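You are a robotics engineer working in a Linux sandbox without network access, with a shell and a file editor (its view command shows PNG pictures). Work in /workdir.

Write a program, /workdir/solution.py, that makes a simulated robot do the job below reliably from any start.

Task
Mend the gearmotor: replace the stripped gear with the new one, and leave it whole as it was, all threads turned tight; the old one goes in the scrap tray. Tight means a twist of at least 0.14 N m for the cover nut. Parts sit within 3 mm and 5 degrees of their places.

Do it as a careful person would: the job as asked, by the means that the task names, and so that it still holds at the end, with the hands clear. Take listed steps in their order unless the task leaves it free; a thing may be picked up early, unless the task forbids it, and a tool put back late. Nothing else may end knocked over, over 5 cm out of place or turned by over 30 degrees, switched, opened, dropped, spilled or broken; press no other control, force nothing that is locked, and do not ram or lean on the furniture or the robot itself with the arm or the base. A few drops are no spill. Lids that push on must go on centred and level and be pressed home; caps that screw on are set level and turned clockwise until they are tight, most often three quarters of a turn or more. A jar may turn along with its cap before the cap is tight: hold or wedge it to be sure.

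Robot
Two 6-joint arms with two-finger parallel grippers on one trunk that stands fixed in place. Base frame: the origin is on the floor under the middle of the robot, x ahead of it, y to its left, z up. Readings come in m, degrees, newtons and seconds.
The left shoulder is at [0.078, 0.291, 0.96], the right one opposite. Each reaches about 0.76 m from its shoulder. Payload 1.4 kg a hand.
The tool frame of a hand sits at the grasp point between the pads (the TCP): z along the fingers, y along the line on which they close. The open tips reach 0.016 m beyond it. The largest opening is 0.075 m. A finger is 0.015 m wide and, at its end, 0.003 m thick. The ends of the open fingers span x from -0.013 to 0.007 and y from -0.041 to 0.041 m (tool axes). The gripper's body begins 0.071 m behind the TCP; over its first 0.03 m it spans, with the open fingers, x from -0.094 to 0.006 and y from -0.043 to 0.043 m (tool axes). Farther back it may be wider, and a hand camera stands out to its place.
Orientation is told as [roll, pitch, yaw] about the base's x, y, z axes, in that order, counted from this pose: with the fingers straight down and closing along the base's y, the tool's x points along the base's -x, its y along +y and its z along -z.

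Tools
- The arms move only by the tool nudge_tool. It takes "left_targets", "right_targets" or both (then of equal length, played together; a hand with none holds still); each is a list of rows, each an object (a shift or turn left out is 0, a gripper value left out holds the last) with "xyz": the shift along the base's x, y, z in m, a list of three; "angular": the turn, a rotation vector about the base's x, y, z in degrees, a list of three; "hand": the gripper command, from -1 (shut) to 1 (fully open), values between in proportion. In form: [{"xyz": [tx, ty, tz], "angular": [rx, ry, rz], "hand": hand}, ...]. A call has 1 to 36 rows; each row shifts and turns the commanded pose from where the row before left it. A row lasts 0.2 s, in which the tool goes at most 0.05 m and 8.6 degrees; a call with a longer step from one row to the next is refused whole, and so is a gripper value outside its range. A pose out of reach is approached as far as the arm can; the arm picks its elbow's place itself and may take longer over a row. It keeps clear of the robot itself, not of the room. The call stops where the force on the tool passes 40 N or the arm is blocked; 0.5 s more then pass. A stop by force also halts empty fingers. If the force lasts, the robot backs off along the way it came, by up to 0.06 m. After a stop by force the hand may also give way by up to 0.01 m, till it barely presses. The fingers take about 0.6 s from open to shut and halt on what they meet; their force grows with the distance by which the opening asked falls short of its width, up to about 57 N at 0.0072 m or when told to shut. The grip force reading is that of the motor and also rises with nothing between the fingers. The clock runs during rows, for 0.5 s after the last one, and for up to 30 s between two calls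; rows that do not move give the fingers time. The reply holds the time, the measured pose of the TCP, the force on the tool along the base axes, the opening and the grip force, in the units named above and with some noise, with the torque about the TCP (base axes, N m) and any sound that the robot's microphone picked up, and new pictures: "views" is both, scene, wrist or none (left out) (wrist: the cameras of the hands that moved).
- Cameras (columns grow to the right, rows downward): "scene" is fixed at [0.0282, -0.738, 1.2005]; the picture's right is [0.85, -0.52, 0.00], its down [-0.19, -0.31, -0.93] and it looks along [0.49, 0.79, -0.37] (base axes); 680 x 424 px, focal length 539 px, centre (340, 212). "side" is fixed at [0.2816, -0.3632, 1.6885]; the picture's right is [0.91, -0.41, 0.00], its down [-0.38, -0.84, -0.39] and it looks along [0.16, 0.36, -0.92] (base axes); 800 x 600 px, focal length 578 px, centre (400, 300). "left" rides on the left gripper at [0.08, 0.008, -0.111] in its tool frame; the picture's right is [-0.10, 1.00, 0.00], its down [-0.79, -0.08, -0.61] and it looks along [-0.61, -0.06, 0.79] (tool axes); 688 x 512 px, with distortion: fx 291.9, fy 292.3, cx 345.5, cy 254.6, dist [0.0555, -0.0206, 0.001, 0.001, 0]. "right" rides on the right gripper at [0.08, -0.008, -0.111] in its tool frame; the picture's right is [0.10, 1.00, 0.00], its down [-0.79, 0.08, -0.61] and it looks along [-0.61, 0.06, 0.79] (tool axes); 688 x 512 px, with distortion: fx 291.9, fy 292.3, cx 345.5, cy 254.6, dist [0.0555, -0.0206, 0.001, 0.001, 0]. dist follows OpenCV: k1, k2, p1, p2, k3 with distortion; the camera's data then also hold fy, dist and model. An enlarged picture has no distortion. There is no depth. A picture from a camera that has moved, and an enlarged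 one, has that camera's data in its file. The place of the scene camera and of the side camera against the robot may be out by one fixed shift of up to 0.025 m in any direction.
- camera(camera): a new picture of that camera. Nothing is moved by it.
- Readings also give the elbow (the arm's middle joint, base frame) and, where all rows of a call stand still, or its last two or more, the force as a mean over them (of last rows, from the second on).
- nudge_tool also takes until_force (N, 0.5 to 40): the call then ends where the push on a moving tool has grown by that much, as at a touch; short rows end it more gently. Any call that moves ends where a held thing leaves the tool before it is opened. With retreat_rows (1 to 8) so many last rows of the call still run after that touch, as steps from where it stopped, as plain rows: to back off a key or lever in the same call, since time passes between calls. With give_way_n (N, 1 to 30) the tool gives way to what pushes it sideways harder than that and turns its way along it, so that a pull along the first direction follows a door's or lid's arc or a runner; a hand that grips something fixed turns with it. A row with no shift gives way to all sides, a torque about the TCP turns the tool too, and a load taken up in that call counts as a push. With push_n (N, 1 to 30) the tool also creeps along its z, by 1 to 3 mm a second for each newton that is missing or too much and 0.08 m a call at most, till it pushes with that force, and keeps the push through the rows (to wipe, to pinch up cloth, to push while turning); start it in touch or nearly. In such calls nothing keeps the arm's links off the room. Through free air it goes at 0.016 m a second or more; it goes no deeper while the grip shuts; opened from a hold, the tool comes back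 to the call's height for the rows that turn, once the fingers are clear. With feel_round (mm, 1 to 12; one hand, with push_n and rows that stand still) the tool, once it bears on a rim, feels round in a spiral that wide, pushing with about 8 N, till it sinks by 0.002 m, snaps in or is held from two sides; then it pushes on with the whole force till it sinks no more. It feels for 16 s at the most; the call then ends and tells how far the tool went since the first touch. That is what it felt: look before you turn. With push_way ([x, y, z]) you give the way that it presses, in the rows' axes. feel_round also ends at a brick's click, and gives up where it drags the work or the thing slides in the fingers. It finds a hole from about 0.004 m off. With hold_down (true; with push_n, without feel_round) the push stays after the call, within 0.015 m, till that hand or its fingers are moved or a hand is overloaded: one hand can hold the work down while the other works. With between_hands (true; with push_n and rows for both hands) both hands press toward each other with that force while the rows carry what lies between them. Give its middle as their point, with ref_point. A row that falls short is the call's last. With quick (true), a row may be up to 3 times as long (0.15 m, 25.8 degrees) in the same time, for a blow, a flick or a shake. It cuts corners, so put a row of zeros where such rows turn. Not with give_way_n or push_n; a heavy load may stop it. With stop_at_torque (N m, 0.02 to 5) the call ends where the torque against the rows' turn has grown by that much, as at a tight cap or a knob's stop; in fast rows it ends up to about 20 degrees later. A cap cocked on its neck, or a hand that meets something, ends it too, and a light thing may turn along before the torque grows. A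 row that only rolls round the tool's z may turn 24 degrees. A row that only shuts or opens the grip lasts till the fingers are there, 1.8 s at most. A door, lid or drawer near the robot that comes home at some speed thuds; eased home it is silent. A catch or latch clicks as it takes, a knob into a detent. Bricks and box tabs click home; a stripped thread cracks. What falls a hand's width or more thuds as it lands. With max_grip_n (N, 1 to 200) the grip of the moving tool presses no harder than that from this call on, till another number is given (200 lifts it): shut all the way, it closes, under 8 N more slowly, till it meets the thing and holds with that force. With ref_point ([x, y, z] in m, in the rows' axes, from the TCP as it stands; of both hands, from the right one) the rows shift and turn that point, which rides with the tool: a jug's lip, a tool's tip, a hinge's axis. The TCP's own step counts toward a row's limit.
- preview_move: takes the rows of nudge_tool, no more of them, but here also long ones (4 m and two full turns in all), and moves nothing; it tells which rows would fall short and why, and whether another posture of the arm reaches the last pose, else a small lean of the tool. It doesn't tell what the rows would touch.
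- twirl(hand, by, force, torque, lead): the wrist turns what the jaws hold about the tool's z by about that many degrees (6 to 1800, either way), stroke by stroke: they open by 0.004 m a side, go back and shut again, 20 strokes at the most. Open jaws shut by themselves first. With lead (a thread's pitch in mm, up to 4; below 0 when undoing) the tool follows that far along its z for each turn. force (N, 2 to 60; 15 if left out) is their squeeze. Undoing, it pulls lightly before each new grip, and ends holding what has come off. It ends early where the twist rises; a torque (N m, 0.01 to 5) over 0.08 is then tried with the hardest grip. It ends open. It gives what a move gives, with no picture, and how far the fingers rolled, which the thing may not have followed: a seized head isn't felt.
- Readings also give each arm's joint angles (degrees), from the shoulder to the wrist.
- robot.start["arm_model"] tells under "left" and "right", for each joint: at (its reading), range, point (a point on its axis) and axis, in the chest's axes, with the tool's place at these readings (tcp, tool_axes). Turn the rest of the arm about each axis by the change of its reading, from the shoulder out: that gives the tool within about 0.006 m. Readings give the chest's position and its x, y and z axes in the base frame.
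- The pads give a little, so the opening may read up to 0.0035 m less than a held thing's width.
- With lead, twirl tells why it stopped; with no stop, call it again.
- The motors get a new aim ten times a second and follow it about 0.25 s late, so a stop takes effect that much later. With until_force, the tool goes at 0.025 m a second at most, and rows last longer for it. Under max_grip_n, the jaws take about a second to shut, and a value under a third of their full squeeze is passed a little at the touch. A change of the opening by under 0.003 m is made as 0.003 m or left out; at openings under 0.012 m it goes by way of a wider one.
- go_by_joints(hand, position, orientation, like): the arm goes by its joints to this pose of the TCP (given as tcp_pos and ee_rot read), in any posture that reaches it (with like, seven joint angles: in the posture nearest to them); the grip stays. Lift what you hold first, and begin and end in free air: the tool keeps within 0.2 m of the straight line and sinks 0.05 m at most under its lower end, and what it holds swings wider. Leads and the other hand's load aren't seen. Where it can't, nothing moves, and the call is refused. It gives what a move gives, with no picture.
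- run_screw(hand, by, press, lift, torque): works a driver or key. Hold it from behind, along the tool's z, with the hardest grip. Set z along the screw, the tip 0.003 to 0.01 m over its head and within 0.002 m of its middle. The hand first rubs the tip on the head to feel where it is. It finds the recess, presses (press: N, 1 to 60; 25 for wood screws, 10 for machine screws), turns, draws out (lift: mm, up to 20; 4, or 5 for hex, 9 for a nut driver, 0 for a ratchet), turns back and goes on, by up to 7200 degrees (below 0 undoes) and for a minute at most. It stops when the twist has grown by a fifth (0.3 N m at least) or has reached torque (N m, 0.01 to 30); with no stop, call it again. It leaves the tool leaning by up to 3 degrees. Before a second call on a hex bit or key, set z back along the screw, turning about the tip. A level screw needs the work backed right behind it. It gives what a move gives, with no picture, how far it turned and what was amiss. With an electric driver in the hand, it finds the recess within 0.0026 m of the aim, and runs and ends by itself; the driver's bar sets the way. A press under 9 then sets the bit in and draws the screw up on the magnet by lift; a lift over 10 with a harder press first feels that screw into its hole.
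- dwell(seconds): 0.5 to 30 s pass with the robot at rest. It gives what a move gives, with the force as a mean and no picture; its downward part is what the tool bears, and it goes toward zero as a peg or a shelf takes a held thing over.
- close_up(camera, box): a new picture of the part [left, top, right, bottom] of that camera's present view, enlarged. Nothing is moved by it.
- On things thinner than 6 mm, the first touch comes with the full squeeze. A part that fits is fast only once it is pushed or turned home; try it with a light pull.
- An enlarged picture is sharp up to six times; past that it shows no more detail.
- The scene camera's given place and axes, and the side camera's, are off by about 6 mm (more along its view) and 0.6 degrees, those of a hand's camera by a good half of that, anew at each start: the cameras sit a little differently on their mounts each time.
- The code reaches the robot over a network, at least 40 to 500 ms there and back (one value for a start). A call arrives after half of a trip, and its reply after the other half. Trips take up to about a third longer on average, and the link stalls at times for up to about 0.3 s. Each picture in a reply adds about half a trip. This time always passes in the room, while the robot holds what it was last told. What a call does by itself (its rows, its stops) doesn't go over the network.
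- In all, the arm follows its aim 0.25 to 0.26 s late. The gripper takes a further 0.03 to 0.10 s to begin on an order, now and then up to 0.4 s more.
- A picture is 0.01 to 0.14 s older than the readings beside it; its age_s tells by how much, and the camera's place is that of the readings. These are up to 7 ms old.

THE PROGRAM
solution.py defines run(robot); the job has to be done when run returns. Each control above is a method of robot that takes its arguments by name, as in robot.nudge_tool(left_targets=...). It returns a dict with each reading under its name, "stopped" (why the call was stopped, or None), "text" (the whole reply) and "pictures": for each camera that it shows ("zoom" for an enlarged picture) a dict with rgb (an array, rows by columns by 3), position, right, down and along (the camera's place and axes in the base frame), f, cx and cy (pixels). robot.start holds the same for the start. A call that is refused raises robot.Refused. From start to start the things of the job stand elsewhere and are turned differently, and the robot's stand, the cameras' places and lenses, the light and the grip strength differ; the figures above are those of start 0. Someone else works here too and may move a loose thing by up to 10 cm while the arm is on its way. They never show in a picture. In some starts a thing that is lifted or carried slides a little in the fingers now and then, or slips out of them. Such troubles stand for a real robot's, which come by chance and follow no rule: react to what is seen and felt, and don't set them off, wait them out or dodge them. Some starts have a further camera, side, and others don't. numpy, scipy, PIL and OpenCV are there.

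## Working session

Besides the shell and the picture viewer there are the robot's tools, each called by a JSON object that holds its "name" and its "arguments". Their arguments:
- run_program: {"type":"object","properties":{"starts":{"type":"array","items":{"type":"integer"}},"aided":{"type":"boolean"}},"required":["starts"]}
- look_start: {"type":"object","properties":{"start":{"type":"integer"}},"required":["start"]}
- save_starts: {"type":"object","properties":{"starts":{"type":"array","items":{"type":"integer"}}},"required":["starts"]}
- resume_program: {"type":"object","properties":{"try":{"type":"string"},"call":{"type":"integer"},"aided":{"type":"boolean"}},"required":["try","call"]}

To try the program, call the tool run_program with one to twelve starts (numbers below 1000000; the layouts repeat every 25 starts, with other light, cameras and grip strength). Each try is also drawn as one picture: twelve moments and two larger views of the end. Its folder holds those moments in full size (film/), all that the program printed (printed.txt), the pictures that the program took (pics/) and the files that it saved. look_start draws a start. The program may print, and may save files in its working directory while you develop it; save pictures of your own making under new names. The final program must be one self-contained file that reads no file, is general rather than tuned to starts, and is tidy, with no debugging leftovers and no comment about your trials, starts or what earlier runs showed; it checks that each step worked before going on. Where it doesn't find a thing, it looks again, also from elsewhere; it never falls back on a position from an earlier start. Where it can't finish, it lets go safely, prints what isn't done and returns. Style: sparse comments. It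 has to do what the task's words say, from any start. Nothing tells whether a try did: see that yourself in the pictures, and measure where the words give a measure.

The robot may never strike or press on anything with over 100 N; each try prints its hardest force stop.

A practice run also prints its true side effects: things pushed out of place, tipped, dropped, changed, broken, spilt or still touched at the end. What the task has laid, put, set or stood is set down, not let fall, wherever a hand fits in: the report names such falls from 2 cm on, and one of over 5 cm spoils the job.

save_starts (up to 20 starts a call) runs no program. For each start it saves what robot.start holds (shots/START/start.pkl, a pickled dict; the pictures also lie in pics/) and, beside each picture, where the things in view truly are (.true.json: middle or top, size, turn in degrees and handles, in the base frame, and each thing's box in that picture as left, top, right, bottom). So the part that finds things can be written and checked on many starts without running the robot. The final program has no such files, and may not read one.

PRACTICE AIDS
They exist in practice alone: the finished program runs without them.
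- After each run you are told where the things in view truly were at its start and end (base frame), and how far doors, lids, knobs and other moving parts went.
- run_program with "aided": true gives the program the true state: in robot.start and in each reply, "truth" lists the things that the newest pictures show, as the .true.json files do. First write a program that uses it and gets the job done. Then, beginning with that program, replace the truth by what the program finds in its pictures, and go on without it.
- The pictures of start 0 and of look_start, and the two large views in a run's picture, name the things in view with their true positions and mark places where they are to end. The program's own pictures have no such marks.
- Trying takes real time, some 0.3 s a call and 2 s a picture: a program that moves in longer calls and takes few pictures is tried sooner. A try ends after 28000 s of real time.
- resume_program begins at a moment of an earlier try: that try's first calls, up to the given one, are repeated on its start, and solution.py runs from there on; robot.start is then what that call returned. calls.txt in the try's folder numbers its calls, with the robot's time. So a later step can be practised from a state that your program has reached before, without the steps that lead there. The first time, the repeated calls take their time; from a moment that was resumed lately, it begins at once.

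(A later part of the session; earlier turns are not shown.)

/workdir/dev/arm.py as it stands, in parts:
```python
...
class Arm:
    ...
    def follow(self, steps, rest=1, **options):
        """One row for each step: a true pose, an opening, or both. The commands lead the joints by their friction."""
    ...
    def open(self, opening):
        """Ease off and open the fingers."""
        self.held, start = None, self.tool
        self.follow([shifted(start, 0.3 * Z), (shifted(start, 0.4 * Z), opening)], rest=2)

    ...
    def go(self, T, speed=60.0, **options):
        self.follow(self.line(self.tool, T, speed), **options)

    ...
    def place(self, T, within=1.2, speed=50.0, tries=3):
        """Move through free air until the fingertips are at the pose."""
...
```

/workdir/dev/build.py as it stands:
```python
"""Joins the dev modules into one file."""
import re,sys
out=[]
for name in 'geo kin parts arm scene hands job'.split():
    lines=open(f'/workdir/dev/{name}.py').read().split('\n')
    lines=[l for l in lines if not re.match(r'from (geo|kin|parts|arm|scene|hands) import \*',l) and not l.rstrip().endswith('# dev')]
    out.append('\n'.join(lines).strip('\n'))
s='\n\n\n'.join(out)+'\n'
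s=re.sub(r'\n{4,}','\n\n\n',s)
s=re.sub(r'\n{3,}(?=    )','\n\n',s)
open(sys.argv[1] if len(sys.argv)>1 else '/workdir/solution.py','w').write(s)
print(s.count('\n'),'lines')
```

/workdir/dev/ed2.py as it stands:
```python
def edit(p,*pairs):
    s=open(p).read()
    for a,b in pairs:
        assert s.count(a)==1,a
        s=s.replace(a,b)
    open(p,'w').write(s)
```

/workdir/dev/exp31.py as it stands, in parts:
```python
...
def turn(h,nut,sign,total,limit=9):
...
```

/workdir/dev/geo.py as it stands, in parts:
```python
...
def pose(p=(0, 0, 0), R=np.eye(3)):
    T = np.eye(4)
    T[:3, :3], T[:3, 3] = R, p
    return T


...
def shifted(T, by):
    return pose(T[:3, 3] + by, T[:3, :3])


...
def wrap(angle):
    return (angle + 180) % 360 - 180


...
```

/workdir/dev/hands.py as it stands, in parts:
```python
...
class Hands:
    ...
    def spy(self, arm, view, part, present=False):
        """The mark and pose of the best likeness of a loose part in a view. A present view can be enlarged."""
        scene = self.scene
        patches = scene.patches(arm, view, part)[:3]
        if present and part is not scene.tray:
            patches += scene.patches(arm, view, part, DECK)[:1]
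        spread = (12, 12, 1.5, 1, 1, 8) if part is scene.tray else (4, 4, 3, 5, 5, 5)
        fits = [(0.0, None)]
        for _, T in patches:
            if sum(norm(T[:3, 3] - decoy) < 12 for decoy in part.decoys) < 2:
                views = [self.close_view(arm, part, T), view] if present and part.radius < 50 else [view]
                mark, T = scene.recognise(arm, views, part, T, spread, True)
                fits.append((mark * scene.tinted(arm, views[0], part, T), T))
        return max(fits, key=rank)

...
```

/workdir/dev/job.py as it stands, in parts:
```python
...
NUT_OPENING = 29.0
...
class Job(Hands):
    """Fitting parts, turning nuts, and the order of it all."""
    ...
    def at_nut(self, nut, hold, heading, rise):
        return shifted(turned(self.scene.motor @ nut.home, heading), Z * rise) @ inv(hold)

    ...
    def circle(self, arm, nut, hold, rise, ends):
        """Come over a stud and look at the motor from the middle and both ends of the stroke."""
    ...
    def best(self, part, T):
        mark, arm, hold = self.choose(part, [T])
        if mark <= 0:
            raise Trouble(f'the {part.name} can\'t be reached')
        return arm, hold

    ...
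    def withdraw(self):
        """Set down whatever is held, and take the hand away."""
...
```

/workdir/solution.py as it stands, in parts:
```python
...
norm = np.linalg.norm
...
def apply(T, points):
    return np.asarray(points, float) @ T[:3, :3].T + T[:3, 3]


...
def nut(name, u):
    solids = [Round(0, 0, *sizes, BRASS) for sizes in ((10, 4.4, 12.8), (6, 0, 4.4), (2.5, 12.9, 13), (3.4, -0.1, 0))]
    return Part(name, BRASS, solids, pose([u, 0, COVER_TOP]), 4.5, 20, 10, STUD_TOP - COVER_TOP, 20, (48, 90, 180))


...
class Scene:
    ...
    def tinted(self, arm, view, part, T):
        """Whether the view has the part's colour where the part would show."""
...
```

View /tmp/m.png

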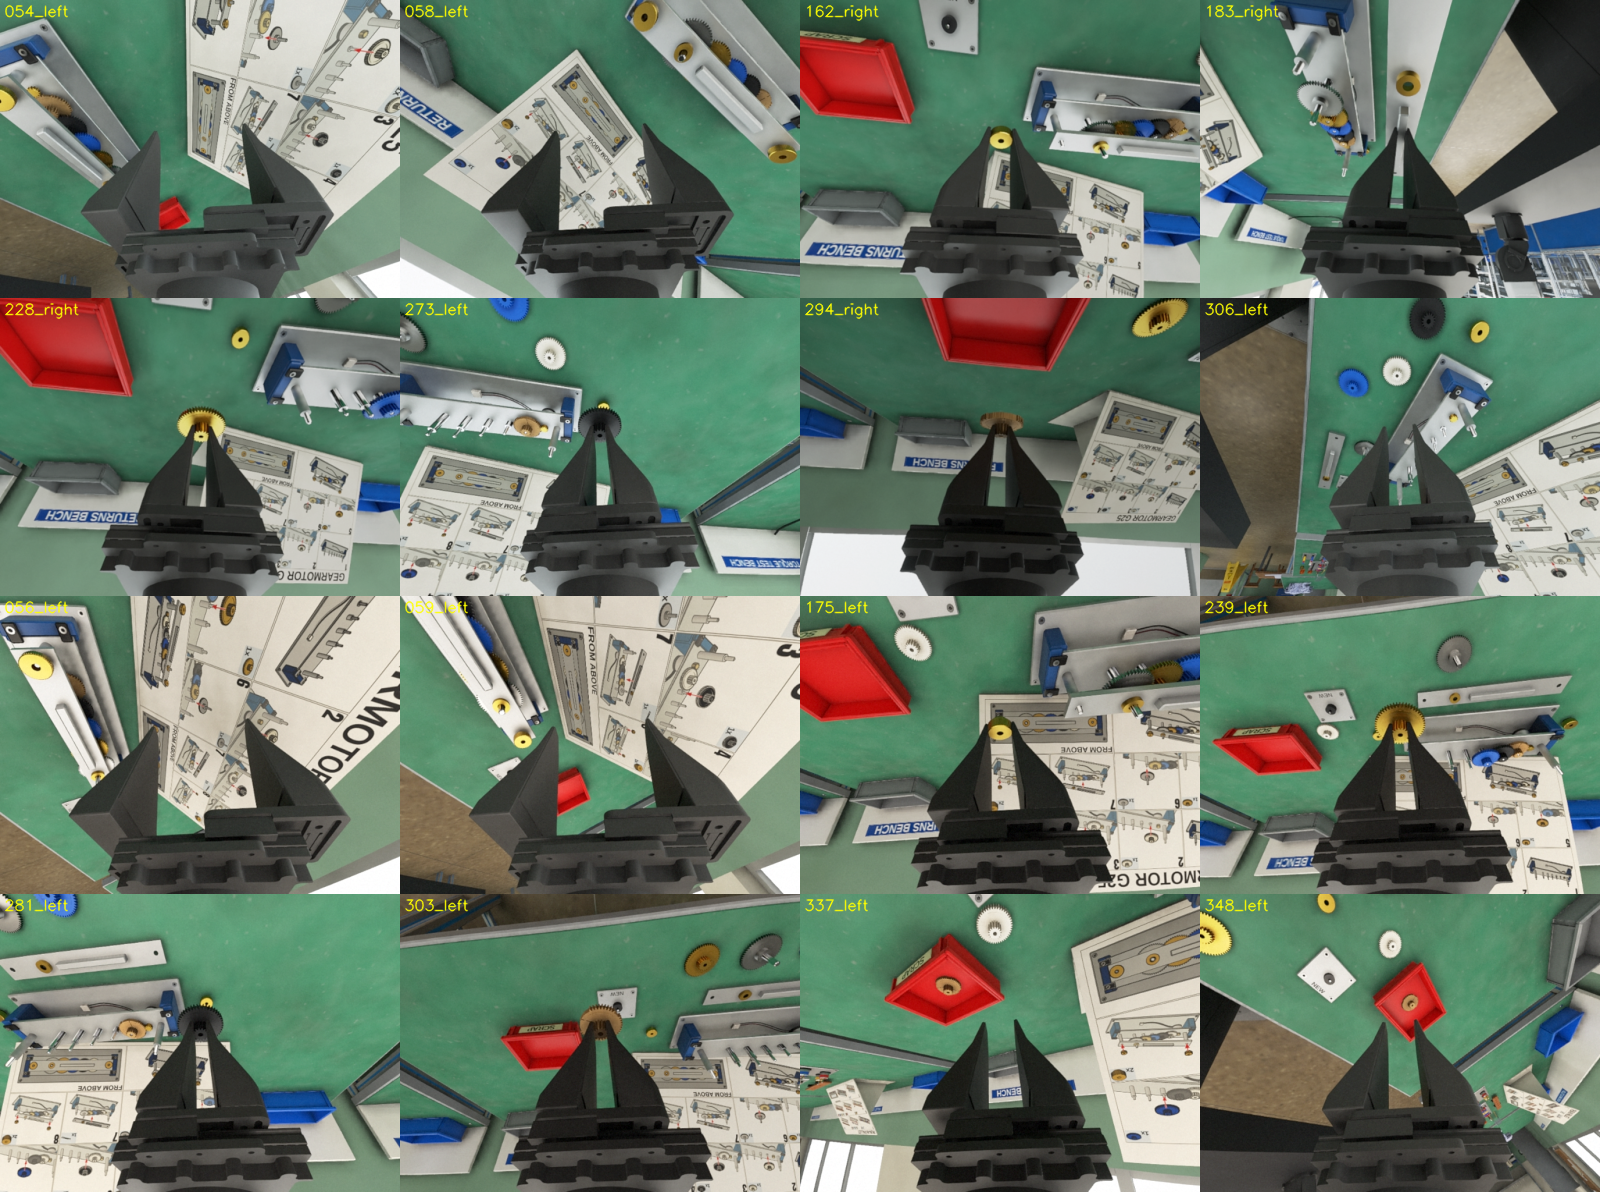

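```bash
cd /workdir; python - <<'EOF'
import sys; sys.path.insert(0,'dev')
from ed2 import edit
edit('dev/hands.py',
("""        fits = [(0.0, None)]
        for _, T in patches:""",
"""        twins = [apply(nut.T, nut.core) for nut in scene.nuts if part in scene.nuts and nut.T is not None]
        fits = [(0.0, None)]
        for _, T in patches:"""),
("""                fits.append((mark * scene.tinted(arm, views[0], part, T), T))""",
"""                if all(norm(apply(T, part.core) - twin) > 12 for twin in twins):
                    fits.append((mark * scene.tinted(arm, views[0], part, T), T))"""))
EOF
grep -n "self.spy(" dev/*.py | grep -v "t_\|exp"; python dev/build.py; python dev/lint.py solution.py | grep -v "unused local"; diff dev/old/solution_v13.py solution.py; cp solution.py dev/old/solution_v14.py
```

```text
dev/hands.py:266:            mark, T = self.spy(arm, view, part, True)
dev/hands.py:321:            mark, T = max((self.spy(arm, view, part) for arm, view in seen), key=rank)
dev/job.py:289:            mark, T = self.spy(arm, self.hover(arm, place), tray)
1847 lines
undefined set()
unused globals {'run'}
unused methods set()
unread attrs set()
unknown attrs {'DOUBT', 'CELL'}
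long lines []
dev []
1249a1250
>         twins = [apply(nut.T, nut.core) for nut in scene.nuts if part in scene.nuts and nut.T is not None]
1255c1256,1257
<                 fits.append((mark * scene.tinted(arm, views[0], part, T), T))
---
>                 if all(norm(apply(T, part.core) - twin) > 12 for twin in twins):
>                     fits.append((mark * scene.tinted(arm, views[0], part, T), T))
```

{"name": "run_program", "arguments": {"starts": [381,382,383,384,385,387,388,390,393,395,396,397]}}

```text
start 381: the program ran to its end; ended at 1165 s after 733 calls; force stops 0; side effects: none; picture: runs/062_start381/film.png
truly, at the start (base frame, m): new gear middle [0.582, 0.218, 0.747], turned -110.0 degrees; black gear middle [0.51, 0.261, 0.807], turned -90.0 degrees; blue gear middle [0.51, 0.235, 0.814], turned -90.0 degrees; gold gear middle [0.51, 0.208, 0.821], turned -90.0 degrees; output gear middle [0.51, 0.179, 0.839], turned -90.0 degrees; gear cover plate middle [0.51, 0.23, 0.841], turned -90.0 degrees; cover nut middle [0.51, 0.328, 0.845], turned -90.0 degrees; cover nut middle [0.51, 0.132, 0.845], turned -90.0 degrees; stripped gear middle [0.51, 0.287, 0.8], turned -90.0 degrees; scrap tray top [0.51, -0.15, 0.744], turned -90.0 degrees; scrap tray middle [0.51, -0.15, 0.757], turned -90.0 degrees
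truly, at the end (base frame, m): new gear middle [0.51, 0.287, 0.8], turned -36.0 degrees; black gear middle [0.51, 0.261, 0.807], turned -82.0 degrees; blue gear middle [0.51, 0.235, 0.814], turned -77.0 degrees; gold gear middle [0.51, 0.208, 0.821], turned -85.0 degrees; output gear middle [0.51, 0.179, 0.839], turned -90.0 degrees; gear cover plate middle [0.51, 0.231, 0.841], turned -90.0 degrees; cover nut middle [0.51, 0.328, 0.845], turned -146.0 degrees; cover nut middle [0.51, 0.132, 0.845], turned -117.0 degrees; stripped gear middle [0.51, -0.149, 0.751], turned -26.0 degrees; scrap tray top [0.51, -0.15, 0.744], turned -90.0 degrees; scrap tray middle [0.51, -0.15, 0.757], turned -90.0 degrees

start 382: the program ran to its end; ended at 1353 s after 734 calls; force stops 0; side effects: none; picture: runs/062_start382/film.png
truly, at the start (base frame, m): new gear middle [0.293, -0.207, 0.747], turned 95.0 degrees; black gear middle [0.46, 0.111, 0.807], turned -90.0 degrees; blue gear middle [0.46, 0.085, 0.814], turned -90.0 degrees; gold gear middle [0.46, 0.058, 0.821], turned -90.0 degrees; output gear middle [0.46, 0.029, 0.839], turned -90.0 degrees; gear cover plate middle [0.46, 0.08, 0.841], turned -90.0 degrees; cover nut middle [0.46, 0.178, 0.845], turned -90.0 degrees; cover nut middle [0.46, -0.018, 0.845], turned -90.0 degrees; stripped gear middle [0.46, 0.137, 0.8], turned -90.0 degrees; scrap tray top [0.46, -0.3, 0.744], turned -90.0 degrees; scrap tray middle [0.46, -0.3, 0.757], turned -90.0 degrees
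truly, at the end (base frame, m): new gear middle [0.46, 0.137, 0.8], turned 36.0 degrees; black gear middle [0.46, 0.111, 0.807], turned -28.0 degrees; blue gear middle [0.46, 0.085, 0.814], turned -93.0 degrees; gold gear middle [0.46, 0.058, 0.821], turned -95.0 degrees; output gear middle [0.46, 0.029, 0.839], turned -91.0 degrees; gear cover plate middle [0.46, 0.081, 0.841], turned -90.0 degrees; cover nut middle [0.46, 0.178, 0.845], turned -85.0 degrees; cover nut middle [0.46, -0.018, 0.845], turned -142.0 degrees; stripped gear middle [0.465, -0.302, 0.751], turned -108.0 degrees; scrap tray top [0.46, -0.3, 0.744], turned -90.0 degrees; scrap tray middle [0.46, -0.3, 0.757], turned -90.0 degrees

start 383: the program ran to its end; ended at 1406 s after 732 calls; force stops 0; side effects: none; picture: runs/062_start383/film.png
truly, at the start (base frame, m): new gear middle [0.355, -0.19, 0.747], turned -11.0 degrees; black gear middle [0.41, 0.161, 0.807], turned -90.0 degrees; blue gear middle [0.41, 0.135, 0.814], turned -90.0 degrees; gold gear middle [0.41, 0.108, 0.821], turned -90.0 degrees; output gear middle [0.41, 0.079, 0.839], turned -90.0 degrees; gear cover plate middle [0.41, 0.13, 0.841], turned -90.0 degrees; cover nut middle [0.41, 0.228, 0.845], turned -90.0 degrees; cover nut middle [0.41, 0.032, 0.845], turned -90.0 degrees; stripped gear middle [0.41, 0.187, 0.8], turned -90.0 degrees; scrap tray top [0.439, -0.075, 0.744], turned -71.0 degrees; scrap tray middle [0.439, -0.075, 0.757], turned -71.0 degrees
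truly, at the end (base frame, m): new gear middle [0.41, 0.187, 0.8], turned 7.0 degrees; black gear middle [0.41, 0.161, 0.807], turned -87.0 degrees; blue gear middle [0.41, 0.135, 0.814], turned -159.0 degrees; gold gear middle [0.41, 0.108, 0.821], turned -83.0 degrees; output gear middle [0.41, 0.079, 0.839], turned -45.0 degrees; gear cover plate middle [0.41, 0.131, 0.841], turned -90.0 degrees; cover nut middle [0.41, 0.228, 0.845], turned -24.0 degrees; cover nut middle [0.41, 0.032, 0.845], turned 179.0 degrees; stripped gear middle [0.438, -0.075, 0.751], turned -94.0 degrees; scrap tray top [0.439, -0.075, 0.744], turned -71.0 degrees; scrap tray middle [0.439, -0.075, 0.757], turned -71.0 degrees

start 384: the program ran to its end; ended at 1264 s after 738 calls; force stops 0; side effects: none; picture: runs/062_start384/film.png
truly, at the start (base frame, m): new gear middle [0.54, 0.04, 0.747], turned -20.0 degrees; black gear middle [0.46, 0.161, 0.807], turned -90.0 degrees; blue gear middle [0.46, 0.135, 0.814], turned -90.0 degrees; gold gear middle [0.46, 0.108, 0.821], turned -90.0 degrees; output gear middle [0.46, 0.079, 0.839], turned -90.0 degrees; gear cover plate middle [0.46, 0.13, 0.841], turned -90.0 degrees; cover nut middle [0.46, 0.228, 0.845], turned -90.0 degrees; cover nut middle [0.46, 0.032, 0.845], turned -90.0 degrees; stripped gear middle [0.46, 0.187, 0.8], turned -90.0 degrees; scrap tray top [0.46, -0.25, 0.744], turned -90.0 degrees; scrap tray middle [0.46, -0.25, 0.757], turned -90.0 degrees; leaflet middle [0.711, 0.109, 0.873], turned -85.0 degrees
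truly, at the end (base frame, m): new gear middle [0.46, 0.187, 0.8], turned -6.0 degrees; black gear middle [0.46, 0.161, 0.807], turned -86.0 degrees; blue gear middle [0.46, 0.135, 0.814], turned -94.0 degrees; gold gear middle [0.46, 0.108, 0.821], turned -94.0 degrees; output gear middle [0.46, 0.079, 0.839], turned -89.0 degrees; gear cover plate middle [0.46, 0.13, 0.841], turned -90.0 degrees; cover nut middle [0.46, 0.228, 0.845], turned -67.0 degrees; cover nut middle [0.46, 0.032, 0.845], turned -60.0 degrees; stripped gear middle [0.453, -0.248, 0.751], turned -22.0 degrees; scrap tray top [0.46, -0.25, 0.744], turned -90.0 degrees; scrap tray middle [0.46, -0.25, 0.757], turned -90.0 degrees

start 385: the program ran to its end; ended at 1169 s after 719 calls; force stops 0; side effects: none; picture: runs/062_start385/film.png
truly, at the start (base frame, m): new gear middle [0.396, 0.313, 0.747], turned -137.0 degrees; black gear middle [0.46, 0.261, 0.807], turned -90.0 degrees; blue gear middle [0.46, 0.235, 0.814], turned -90.0 degrees; gold gear middle [0.46, 0.208, 0.821], turned -90.0 degrees; output gear middle [0.46, 0.179, 0.839], turned -90.0 degrees; gear cover plate middle [0.46, 0.23, 0.841], turned -90.0 degrees; cover nut middle [0.46, 0.328, 0.845], turned -90.0 degrees; cover nut middle [0.46, 0.132, 0.845], turned -90.0 degrees; stripped gear middle [0.46, 0.287, 0.8], turned -90.0 degrees; scrap tray top [0.46, -0.15, 0.744], turned -90.0 degrees; scrap tray middle [0.46, -0.15, 0.757], turned -90.0 degrees; leaflet middle [0.682, 0.157, 0.873], turned -105.0 degrees
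truly, at the end (base frame, m): new gear middle [0.46, 0.287, 0.8], turned -62.0 degrees; black gear middle [0.46, 0.261, 0.807], turned -24.0 degrees; blue gear middle [0.46, 0.235, 0.814], turned -94.0 degrees; gold gear middle [0.46, 0.208, 0.821], turned -85.0 degrees; output gear middle [0.46, 0.179, 0.839], turned -90.0 degrees; gear cover plate middle [0.46, 0.231, 0.841], turned -90.0 degrees; cover nut middle [0.46, 0.328, 0.845], turned -106.0 degrees; cover nut middle [0.46, 0.132, 0.845], turned -89.0 degrees; stripped gear middle [0.465, -0.159, 0.751], turned -122.0 degrees; scrap tray top [0.46, -0.15, 0.744], turned -90.0 degrees; scrap tray middle [0.46, -0.15, 0.757], turned -90.0 degrees

start 387: the program ran to its end; ended at 1566 s after 780 calls; force stops 0; side effects: none; picture: runs/062_start387/film.png
truly, at the start (base frame, m): new gear middle [0.374, 0.115, 0.747], turned -87.0 degrees; black gear middle [0.46, 0.061, 0.807], turned -90.0 degrees; blue gear middle [0.46, 0.035, 0.814], turned -90.0 degrees; gold gear middle [0.46, 0.008, 0.821], turned -90.0 degrees; output gear middle [0.46, -0.021, 0.839], turned -90.0 degrees; gear cover plate middle [0.46, 0.03, 0.841], turned -90.0 degrees; cover nut middle [0.46, 0.128, 0.845], turned -90.0 degrees; cover nut middle [0.46, -0.068, 0.845], turned -90.0 degrees; stripped gear middle [0.46, 0.087, 0.8], turned -90.0 degrees; scrap tray top [0.46, -0.35, 0.744], turned -90.0 degrees; scrap tray middle [0.46, -0.35, 0.757], turned -90.0 degrees
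truly, at the end (base frame, m): new gear middle [0.46, 0.087, 0.8], turned -85.0 degrees; black gear middle [0.46, 0.061, 0.807], turned -25.0 degrees; blue gear middle [0.46, 0.035, 0.814], turned -96.0 degrees; gold gear middle [0.46, 0.007, 0.821], turned -62.0 degrees; output gear middle [0.46, -0.021, 0.839], turned -90.0 degrees; gear cover plate middle [0.46, 0.031, 0.841], turned -90.0 degrees; cover nut middle [0.46, 0.128, 0.845], turned -90.0 degrees; cover nut middle [0.46, -0.068, 0.845], turned -168.0 degrees; stripped gear middle [0.469, -0.351, 0.751], turned -89.0 degrees; scrap tray top [0.46, -0.35, 0.744], turned -90.0 degrees; scrap tray middle [0.46, -0.35, 0.757], turned -90.0 degrees
Trouble: stopped in row 9 (right hand): the held thing left the tool; the commanded pose is now the measured one.
Trouble: the second nut lies otherwise than it seemed.
Trouble: the second nut lies otherwise than it seemed.

start 388: the program ran to its end; ended at 1613 s after 769 calls; force stops 0; side effects: none; picture: runs/062_start388/film.png
truly, at the start (base frame, m): new gear middle [0.368, -0.083, 0.751], turned -112.0 degrees; black gear middle [0.46, 0.161, 0.807], turned -90.0 degrees; blue gear middle [0.46, 0.135, 0.814], turned -90.0 degrees; gold gear middle [0.46, 0.108, 0.821], turned -90.0 degrees; output gear middle [0.46, 0.079, 0.839], turned -90.0 degrees; gear cover plate middle [0.46, 0.13, 0.841], turned -90.0 degrees; cover nut middle [0.46, 0.228, 0.845], turned -90.0 degrees; cover nut middle [0.46, 0.032, 0.845], turned -90.0 degrees; stripped gear middle [0.46, 0.187, 0.8], turned -90.0 degrees; scrap tray top [0.46, -0.25, 0.744], turned -90.0 degrees; scrap tray middle [0.46, -0.25, 0.757], turned -90.0 degrees
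truly, at the end (base frame, m): new gear middle [0.46, 0.187, 0.8], turned -157.0 degrees; black gear middle [0.46, 0.161, 0.807], turned -85.0 degrees; blue gear middle [0.46, 0.135, 0.814], turned -96.0 degrees; gold gear middle [0.46, 0.108, 0.821], turned -95.0 degrees; output gear middle [0.46, 0.079, 0.839], turned -90.0 degrees; gear cover plate middle [0.46, 0.131, 0.841], turned -90.0 degrees; cover nut middle [0.46, 0.228, 0.845], turned -69.0 degrees; cover nut middle [0.46, 0.032, 0.845], turned -66.0 degrees; stripped gear middle [0.458, -0.251, 0.751], turned -83.0 degrees; scrap tray top [0.46, -0.25, 0.744], turned -90.0 degrees; scrap tray middle [0.46, -0.25, 0.757], turned -90.0 degrees

start 390: the program ran to its end; ended at 1508 s after 820 calls; force stops 0; side effects: none; picture: runs/062_start390/film.png
truly, at the start (base frame, m): new gear middle [0.446, 0.024, 0.747], turned 9.0 degrees; black gear middle [0.51, 0.111, 0.807], turned -90.0 degrees; blue gear middle [0.51, 0.085, 0.814], turned -90.0 degrees; gold gear middle [0.51, 0.058, 0.821], turned -90.0 degrees; output gear middle [0.51, 0.029, 0.839], turned -90.0 degrees; gear cover plate middle [0.51, 0.08, 0.841], turned -90.0 degrees; cover nut middle [0.51, 0.178, 0.845], turned -90.0 degrees; cover nut middle [0.51, -0.018, 0.845], turned -90.0 degrees; stripped gear middle [0.51, 0.137, 0.8], turned -90.0 degrees; scrap tray top [0.536, -0.174, 0.744], turned -61.0 degrees; scrap tray middle [0.536, -0.174, 0.757], turned -61.0 degrees
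truly, at the end (base frame, m): new gear middle [0.51, 0.137, 0.8], turned -46.0 degrees; black gear middle [0.51, 0.111, 0.807], turned -81.0 degrees; blue gear middle [0.51, 0.085, 0.814], turned -28.0 degrees; gold gear middle [0.51, 0.057, 0.821], turned -82.0 degrees; output gear middle [0.51, 0.029, 0.839], turned -105.0 degrees; gear cover plate middle [0.51, 0.08, 0.841], turned -90.0 degrees; cover nut middle [0.51, 0.178, 0.845], turned 149.0 degrees; cover nut middle [0.51, -0.018, 0.845], turned -133.0 degrees; stripped gear middle [0.537, -0.17, 0.751], turned -27.0 degrees; scrap tray top [0.536, -0.174, 0.744], turned -61.0 degrees; scrap tray middle [0.536, -0.174, 0.757], turned -61.0 degrees
Trouble: the gold gear is not where it was.

start 393: the program ran to its end; ended at 1368 s after 793 calls; force stops 0; side effects: none; picture: runs/062_start393/film.png
truly, at the start (base frame, m): new gear middle [0.563, 0.166, 0.753], turned -88.0 degrees; black gear middle [0.51, 0.161, 0.807], turned -90.0 degrees; blue gear middle [0.51, 0.135, 0.814], turned -90.0 degrees; gold gear middle [0.51, 0.108, 0.821], turned -90.0 degrees; output gear middle [0.51, 0.079, 0.839], turned -90.0 degrees; gear cover plate middle [0.51, 0.13, 0.841], turned -90.0 degrees; cover nut middle [0.51, 0.228, 0.845], turned -90.0 degrees; cover nut middle [0.51, 0.032, 0.845], turned -90.0 degrees; stripped gear middle [0.51, 0.187, 0.8], turned -90.0 degrees; scrap tray top [0.51, -0.25, 0.744], turned -90.0 degrees; scrap tray middle [0.51, -0.25, 0.757], turned -90.0 degrees
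truly, at the end (base frame, m): new gear middle [0.51, 0.187, 0.8], turned -148.0 degrees; black gear middle [0.51, 0.161, 0.807], turned -87.0 degrees; blue gear middle [0.51, 0.135, 0.814], turned -88.0 degrees; gold gear middle [0.51, 0.108, 0.821], turned -84.0 degrees; output gear middle [0.51, 0.079, 0.839], turned -90.0 degrees; gear cover plate middle [0.509, 0.13, 0.841], turned -90.0 degrees; cover nut middle [0.51, 0.228, 0.845], turned -56.0 degrees; cover nut middle [0.51, 0.032, 0.845], turned -161.0 degrees; stripped gear middle [0.509, -0.25, 0.751], turned -22.0 degrees; scrap tray top [0.51, -0.25, 0.744], turned -90.0 degrees; scrap tray middle [0.51, -0.25, 0.757], turned -90.0 degrees

start 395: the program ran to its end; ended at 1248 s after 741 calls; force stops 0; side effects: none; picture: runs/062_start395/film.png
truly, at the start (base frame, m): new gear middle [0.387, -0.011, 0.747], turned -34.0 degrees; black gear middle [0.41, 0.211, 0.807], turned -90.0 degrees; blue gear middle [0.41, 0.185, 0.814], turned -90.0 degrees; gold gear middle [0.41, 0.158, 0.821], turned -90.0 degrees; output gear middle [0.41, 0.129, 0.839], turned -90.0 degrees; gear cover plate middle [0.41, 0.18, 0.841], turned -90.0 degrees; cover nut middle [0.41, 0.278, 0.845], turned -90.0 degrees; cover nut middle [0.41, 0.082, 0.845], turned -90.0 degrees; stripped gear middle [0.41, 0.237, 0.8], turned -90.0 degrees; scrap tray top [0.41, -0.2, 0.744], turned -90.0 degrees; scrap tray middle [0.41, -0.2, 0.757], turned -90.0 degrees; leaflet middle [0.66, 0.161, 0.873], turned -99.0 degrees
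truly, at the end (base frame, m): new gear middle [0.41, 0.237, 0.8], turned -93.0 degrees; black gear middle [0.41, 0.211, 0.807], turned -27.0 degrees; blue gear middle [0.41, 0.185, 0.814], turned -156.0 degrees; gold gear middle [0.41, 0.158, 0.821], turned -23.0 degrees; output gear middle [0.41, 0.129, 0.839], turned -90.0 degrees; gear cover plate middle [0.41, 0.181, 0.841], turned -90.0 degrees; cover nut middle [0.41, 0.278, 0.845], turned -98.0 degrees; cover nut middle [0.41, 0.082, 0.845], turned -102.0 degrees; stripped gear middle [0.409, -0.212, 0.751], turned 178.0 degrees; scrap tray top [0.41, -0.2, 0.744], turned -90.0 degrees; scrap tray middle [0.41, -0.2, 0.757], turned -90.0 degrees
Trouble: stopped in row 8 (left hand): the held thing left the tool; the commanded pose is now the measured one.

start 396: the program ran to its end; ended at 1222 s after 729 calls; force stops 0; side effects: none; picture: runs/062_start396/film.png
truly, at the start (base frame, m): new gear middle [0.381, -0.06, 0.747], turned -61.0 degrees; black gear middle [0.46, 0.111, 0.807], turned -90.0 degrees; blue gear middle [0.46, 0.085, 0.814], turned -90.0 degrees; gold gear middle [0.46, 0.058, 0.821], turned -90.0 degrees; output gear middle [0.46, 0.029, 0.839], turned -90.0 degrees; gear cover plate middle [0.46, 0.08, 0.841], turned -90.0 degrees; cover nut middle [0.46, 0.178, 0.845], turned -90.0 degrees; cover nut middle [0.46, -0.018, 0.845], turned -90.0 degrees; stripped gear middle [0.46, 0.137, 0.8], turned -90.0 degrees; scrap tray top [0.503, -0.143, 0.744], turned 147.0 degrees; scrap tray middle [0.503, -0.143, 0.757], turned 147.0 degrees
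truly, at the end (base frame, m): new gear middle [0.46, 0.137, 0.8], turned -90.0 degrees; black gear middle [0.46, 0.111, 0.807], turned 32.0 degrees; blue gear middle [0.46, 0.085, 0.814], turned -97.0 degrees; gold gear middle [0.46, 0.057, 0.821], turned -97.0 degrees; output gear middle [0.46, 0.029, 0.839], turned -89.0 degrees; gear cover plate middle [0.46, 0.081, 0.841], turned -90.0 degrees; cover nut middle [0.46, 0.178, 0.845], turned -80.0 degrees; cover nut middle [0.46, -0.018, 0.845], turned -144.0 degrees; stripped gear middle [0.501, -0.146, 0.751], turned -136.0 degrees; scrap tray top [0.503, -0.143, 0.744], turned 147.0 degrees; scrap tray middle [0.503, -0.143, 0.757], turned 147.0 degrees
Trouble: stopped in row 5 (left hand): the held thing left the tool; the commanded pose is now the measured one.

start 397: the program ran to its end; ended at 1292 s after 742 calls; force stops 0; side effects: none; picture: runs/062_start397/film.png
truly, at the start (base frame, m): new gear middle [0.404, 0.129, 0.747], turned -34.0 degrees; black gear middle [0.51, 0.161, 0.807], turned -90.0 degrees; blue gear middle [0.51, 0.135, 0.814], turned -90.0 degrees; gold gear middle [0.51, 0.108, 0.821], turned -90.0 degrees; output gear middle [0.51, 0.079, 0.839], turned -90.0 degrees; gear cover plate middle [0.51, 0.13, 0.841], turned -90.0 degrees; cover nut middle [0.51, 0.228, 0.845], turned -90.0 degrees; cover nut middle [0.51, 0.032, 0.845], turned -90.0 degrees; stripped gear middle [0.51, 0.187, 0.8], turned -90.0 degrees; scrap tray top [0.51, -0.25, 0.744], turned -90.0 degrees; scrap tray middle [0.51, -0.25, 0.757], turned -90.0 degrees
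truly, at the end (base frame, m): new gear middle [0.51, 0.187, 0.8], turned -93.0 degrees; black gear middle [0.51, 0.161, 0.807], turned -89.0 degrees; blue gear middle [0.51, 0.135, 0.814], turned -151.0 degrees; gold gear middle [0.51, 0.108, 0.821], turned -85.0 degrees; output gear middle [0.51, 0.079, 0.839], turned -90.0 degrees; gear cover plate middle [0.509, 0.13, 0.841], turned -90.0 degrees; cover nut middle [0.51, 0.228, 0.845], turned -81.0 degrees; cover nut middle [0.51, 0.032, 0.845], turned -93.0 degrees; stripped gear middle [0.51, -0.252, 0.751], turned -27.0 degrees; scrap tray top [0.51, -0.25, 0.744], turned -90.0 degrees; scrap tray middle [0.51, -0.25, 0.757], turned -90.0 degrees
```

View /workdir/runs/062_start387/film.png

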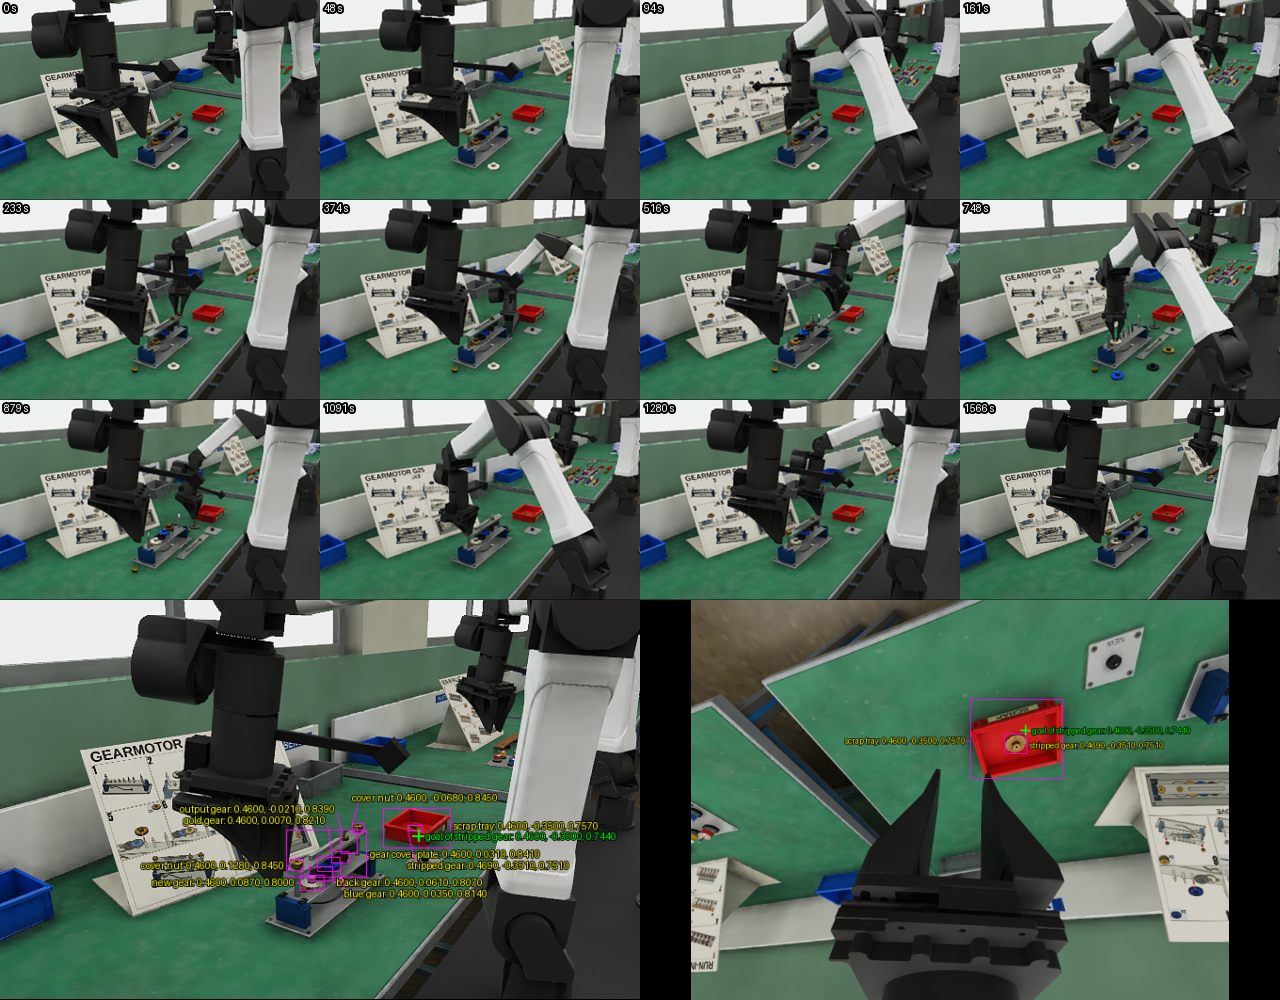

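```bash
cd /workdir; cat dev/nips.py | head -30; mkdir -p dev/snap/m14; cp dev/old/solution_v14.py dev/snap/m14/final14.py; cat > dev/snap/m14/measure14.py <<'EOF'
"""Runs the final file unchanged (it ignores the truth), then undoes each nut in small steps and logs twist against true turn."""
import sys, traceback
import final14
from final14 import *
jobs=[]
_init=Job.__init__
def init(self,robot): _init(self,robot); jobs.append(self)
Job.__init__=init
def true_nut(h,arm,nut):
    r=h.robot.camera(camera=arm.side); t=r.get('truth') or []
    t=t['things'] if isinstance(t,dict) else t
    at=(h.scene.motor@nut.home)[:2,3]/1000
    n=[x for x in t if x['name']=='cover nut' and norm(np.array(x['centre'][:2])-at)<0.07]
    return n[0]['yaw'] if n else None
def undo(h,nut,total=45):
    sc=h.scene
    arm,hold=h.best(nut,sc.motor@nut.home)
    low,high=h.circle(arm,nut,hold,25,(1,0))
    hold=hold@pose(-4*hold[2,0]*X)
    a=max(low,(low+high)/2-45)
    arm.place(h.at_nut(nut,hold,a,0))
    def creep(heading):
        arm.follow([h.at_nut(nut,hold,heading-left,0) for left in (2.5,0)],rest=2); return arm.torque[2]
    idle=np.mean([creep(a+k) for k in (5,10,15)])
    out=[f'start {true_nut(h,arm,nut)}']; arm.follow([0.0],rest=0)
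    for k in range(20,20+total,5):
        try: tw=creep(a+k)-idle
        except Trouble: out.append('slid off'); break
        out.append(f'{tw:.2f}@{true_nut(h,arm,nut)}')
        if 'None' not in out[0]+out[-1] and abs(wrap(float(out[-1].split('@')[1])-float(out[0].split()[1])))>=12: break
    arm.open(NUT_OPENING); arm.go(shifted(arm.tool,25*Z))
    print('RES',nut.name,'undo',f'idle {idle:.2f}',*out,'end',true_nut(h,arm,nut),flush=True)
def run(robot):
    final14.run(robot)
    print('RES job over',flush=True)
    h=jobs[-1]
    try:
        for nut in h.scene.nuts: undo(h,nut)
        h.withdraw()
    except Exception: traceback.print_exc(file=sys.stdout)
EOF
cat > solution.py <<'EOF'
import sys
sys.path.insert(0,'/workdir/dev/snap/m14')
from measure14 import run
EOF
python -c "import solution; print(solution.run)"
```

```text
import sys,re,glob
for d in sys.argv[1:]:
    print(d); line=''; last=None
    for l in open(d+'/printed.txt'):
        if l.startswith('== fasten'): line+='\n  '+l.split()[2][0]+':'; last=None
        if not line: continue
        m=re.search(r'stroke (\w)\w+ (\d+)',l)
        if m: line+=f' {m[1]}{m[2]}'
        m=re.search(r'nip (\S+) idle (\S+) twist (\S+).* w (\S+)',l)
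        if m:
            if last is not None and float(m[1])>=last: line+=' |'
            last=float(m[1]); line+=' '+m[3].replace('0.','.')+('w' if float(m[4])<18.1 else '')
        if 'nip ended' in l: line+=' STOP'
        if l.startswith('Trouble'): line+=' TROUBLE'
        m=re.search(r'RES (met|left) .* at (\S+)',l)
        if m: line+=f' <{m[2][:-2]}>'
        if l.startswith('RES done'): break
        m=re.search(r' rise (\S+) (True|False)',l)
        if m and (m[2]=='True'): line+=f' [{m[1]}{m[2][0]}]'
    print(line[1:])
    for l in open(d+'/printed.txt'):
        if ' undo ' in l or l.startswith(('Trouble','Traceback')): print('     ',l.strip()[:170])
<function run at 0x7f4aa3f7b560>
```

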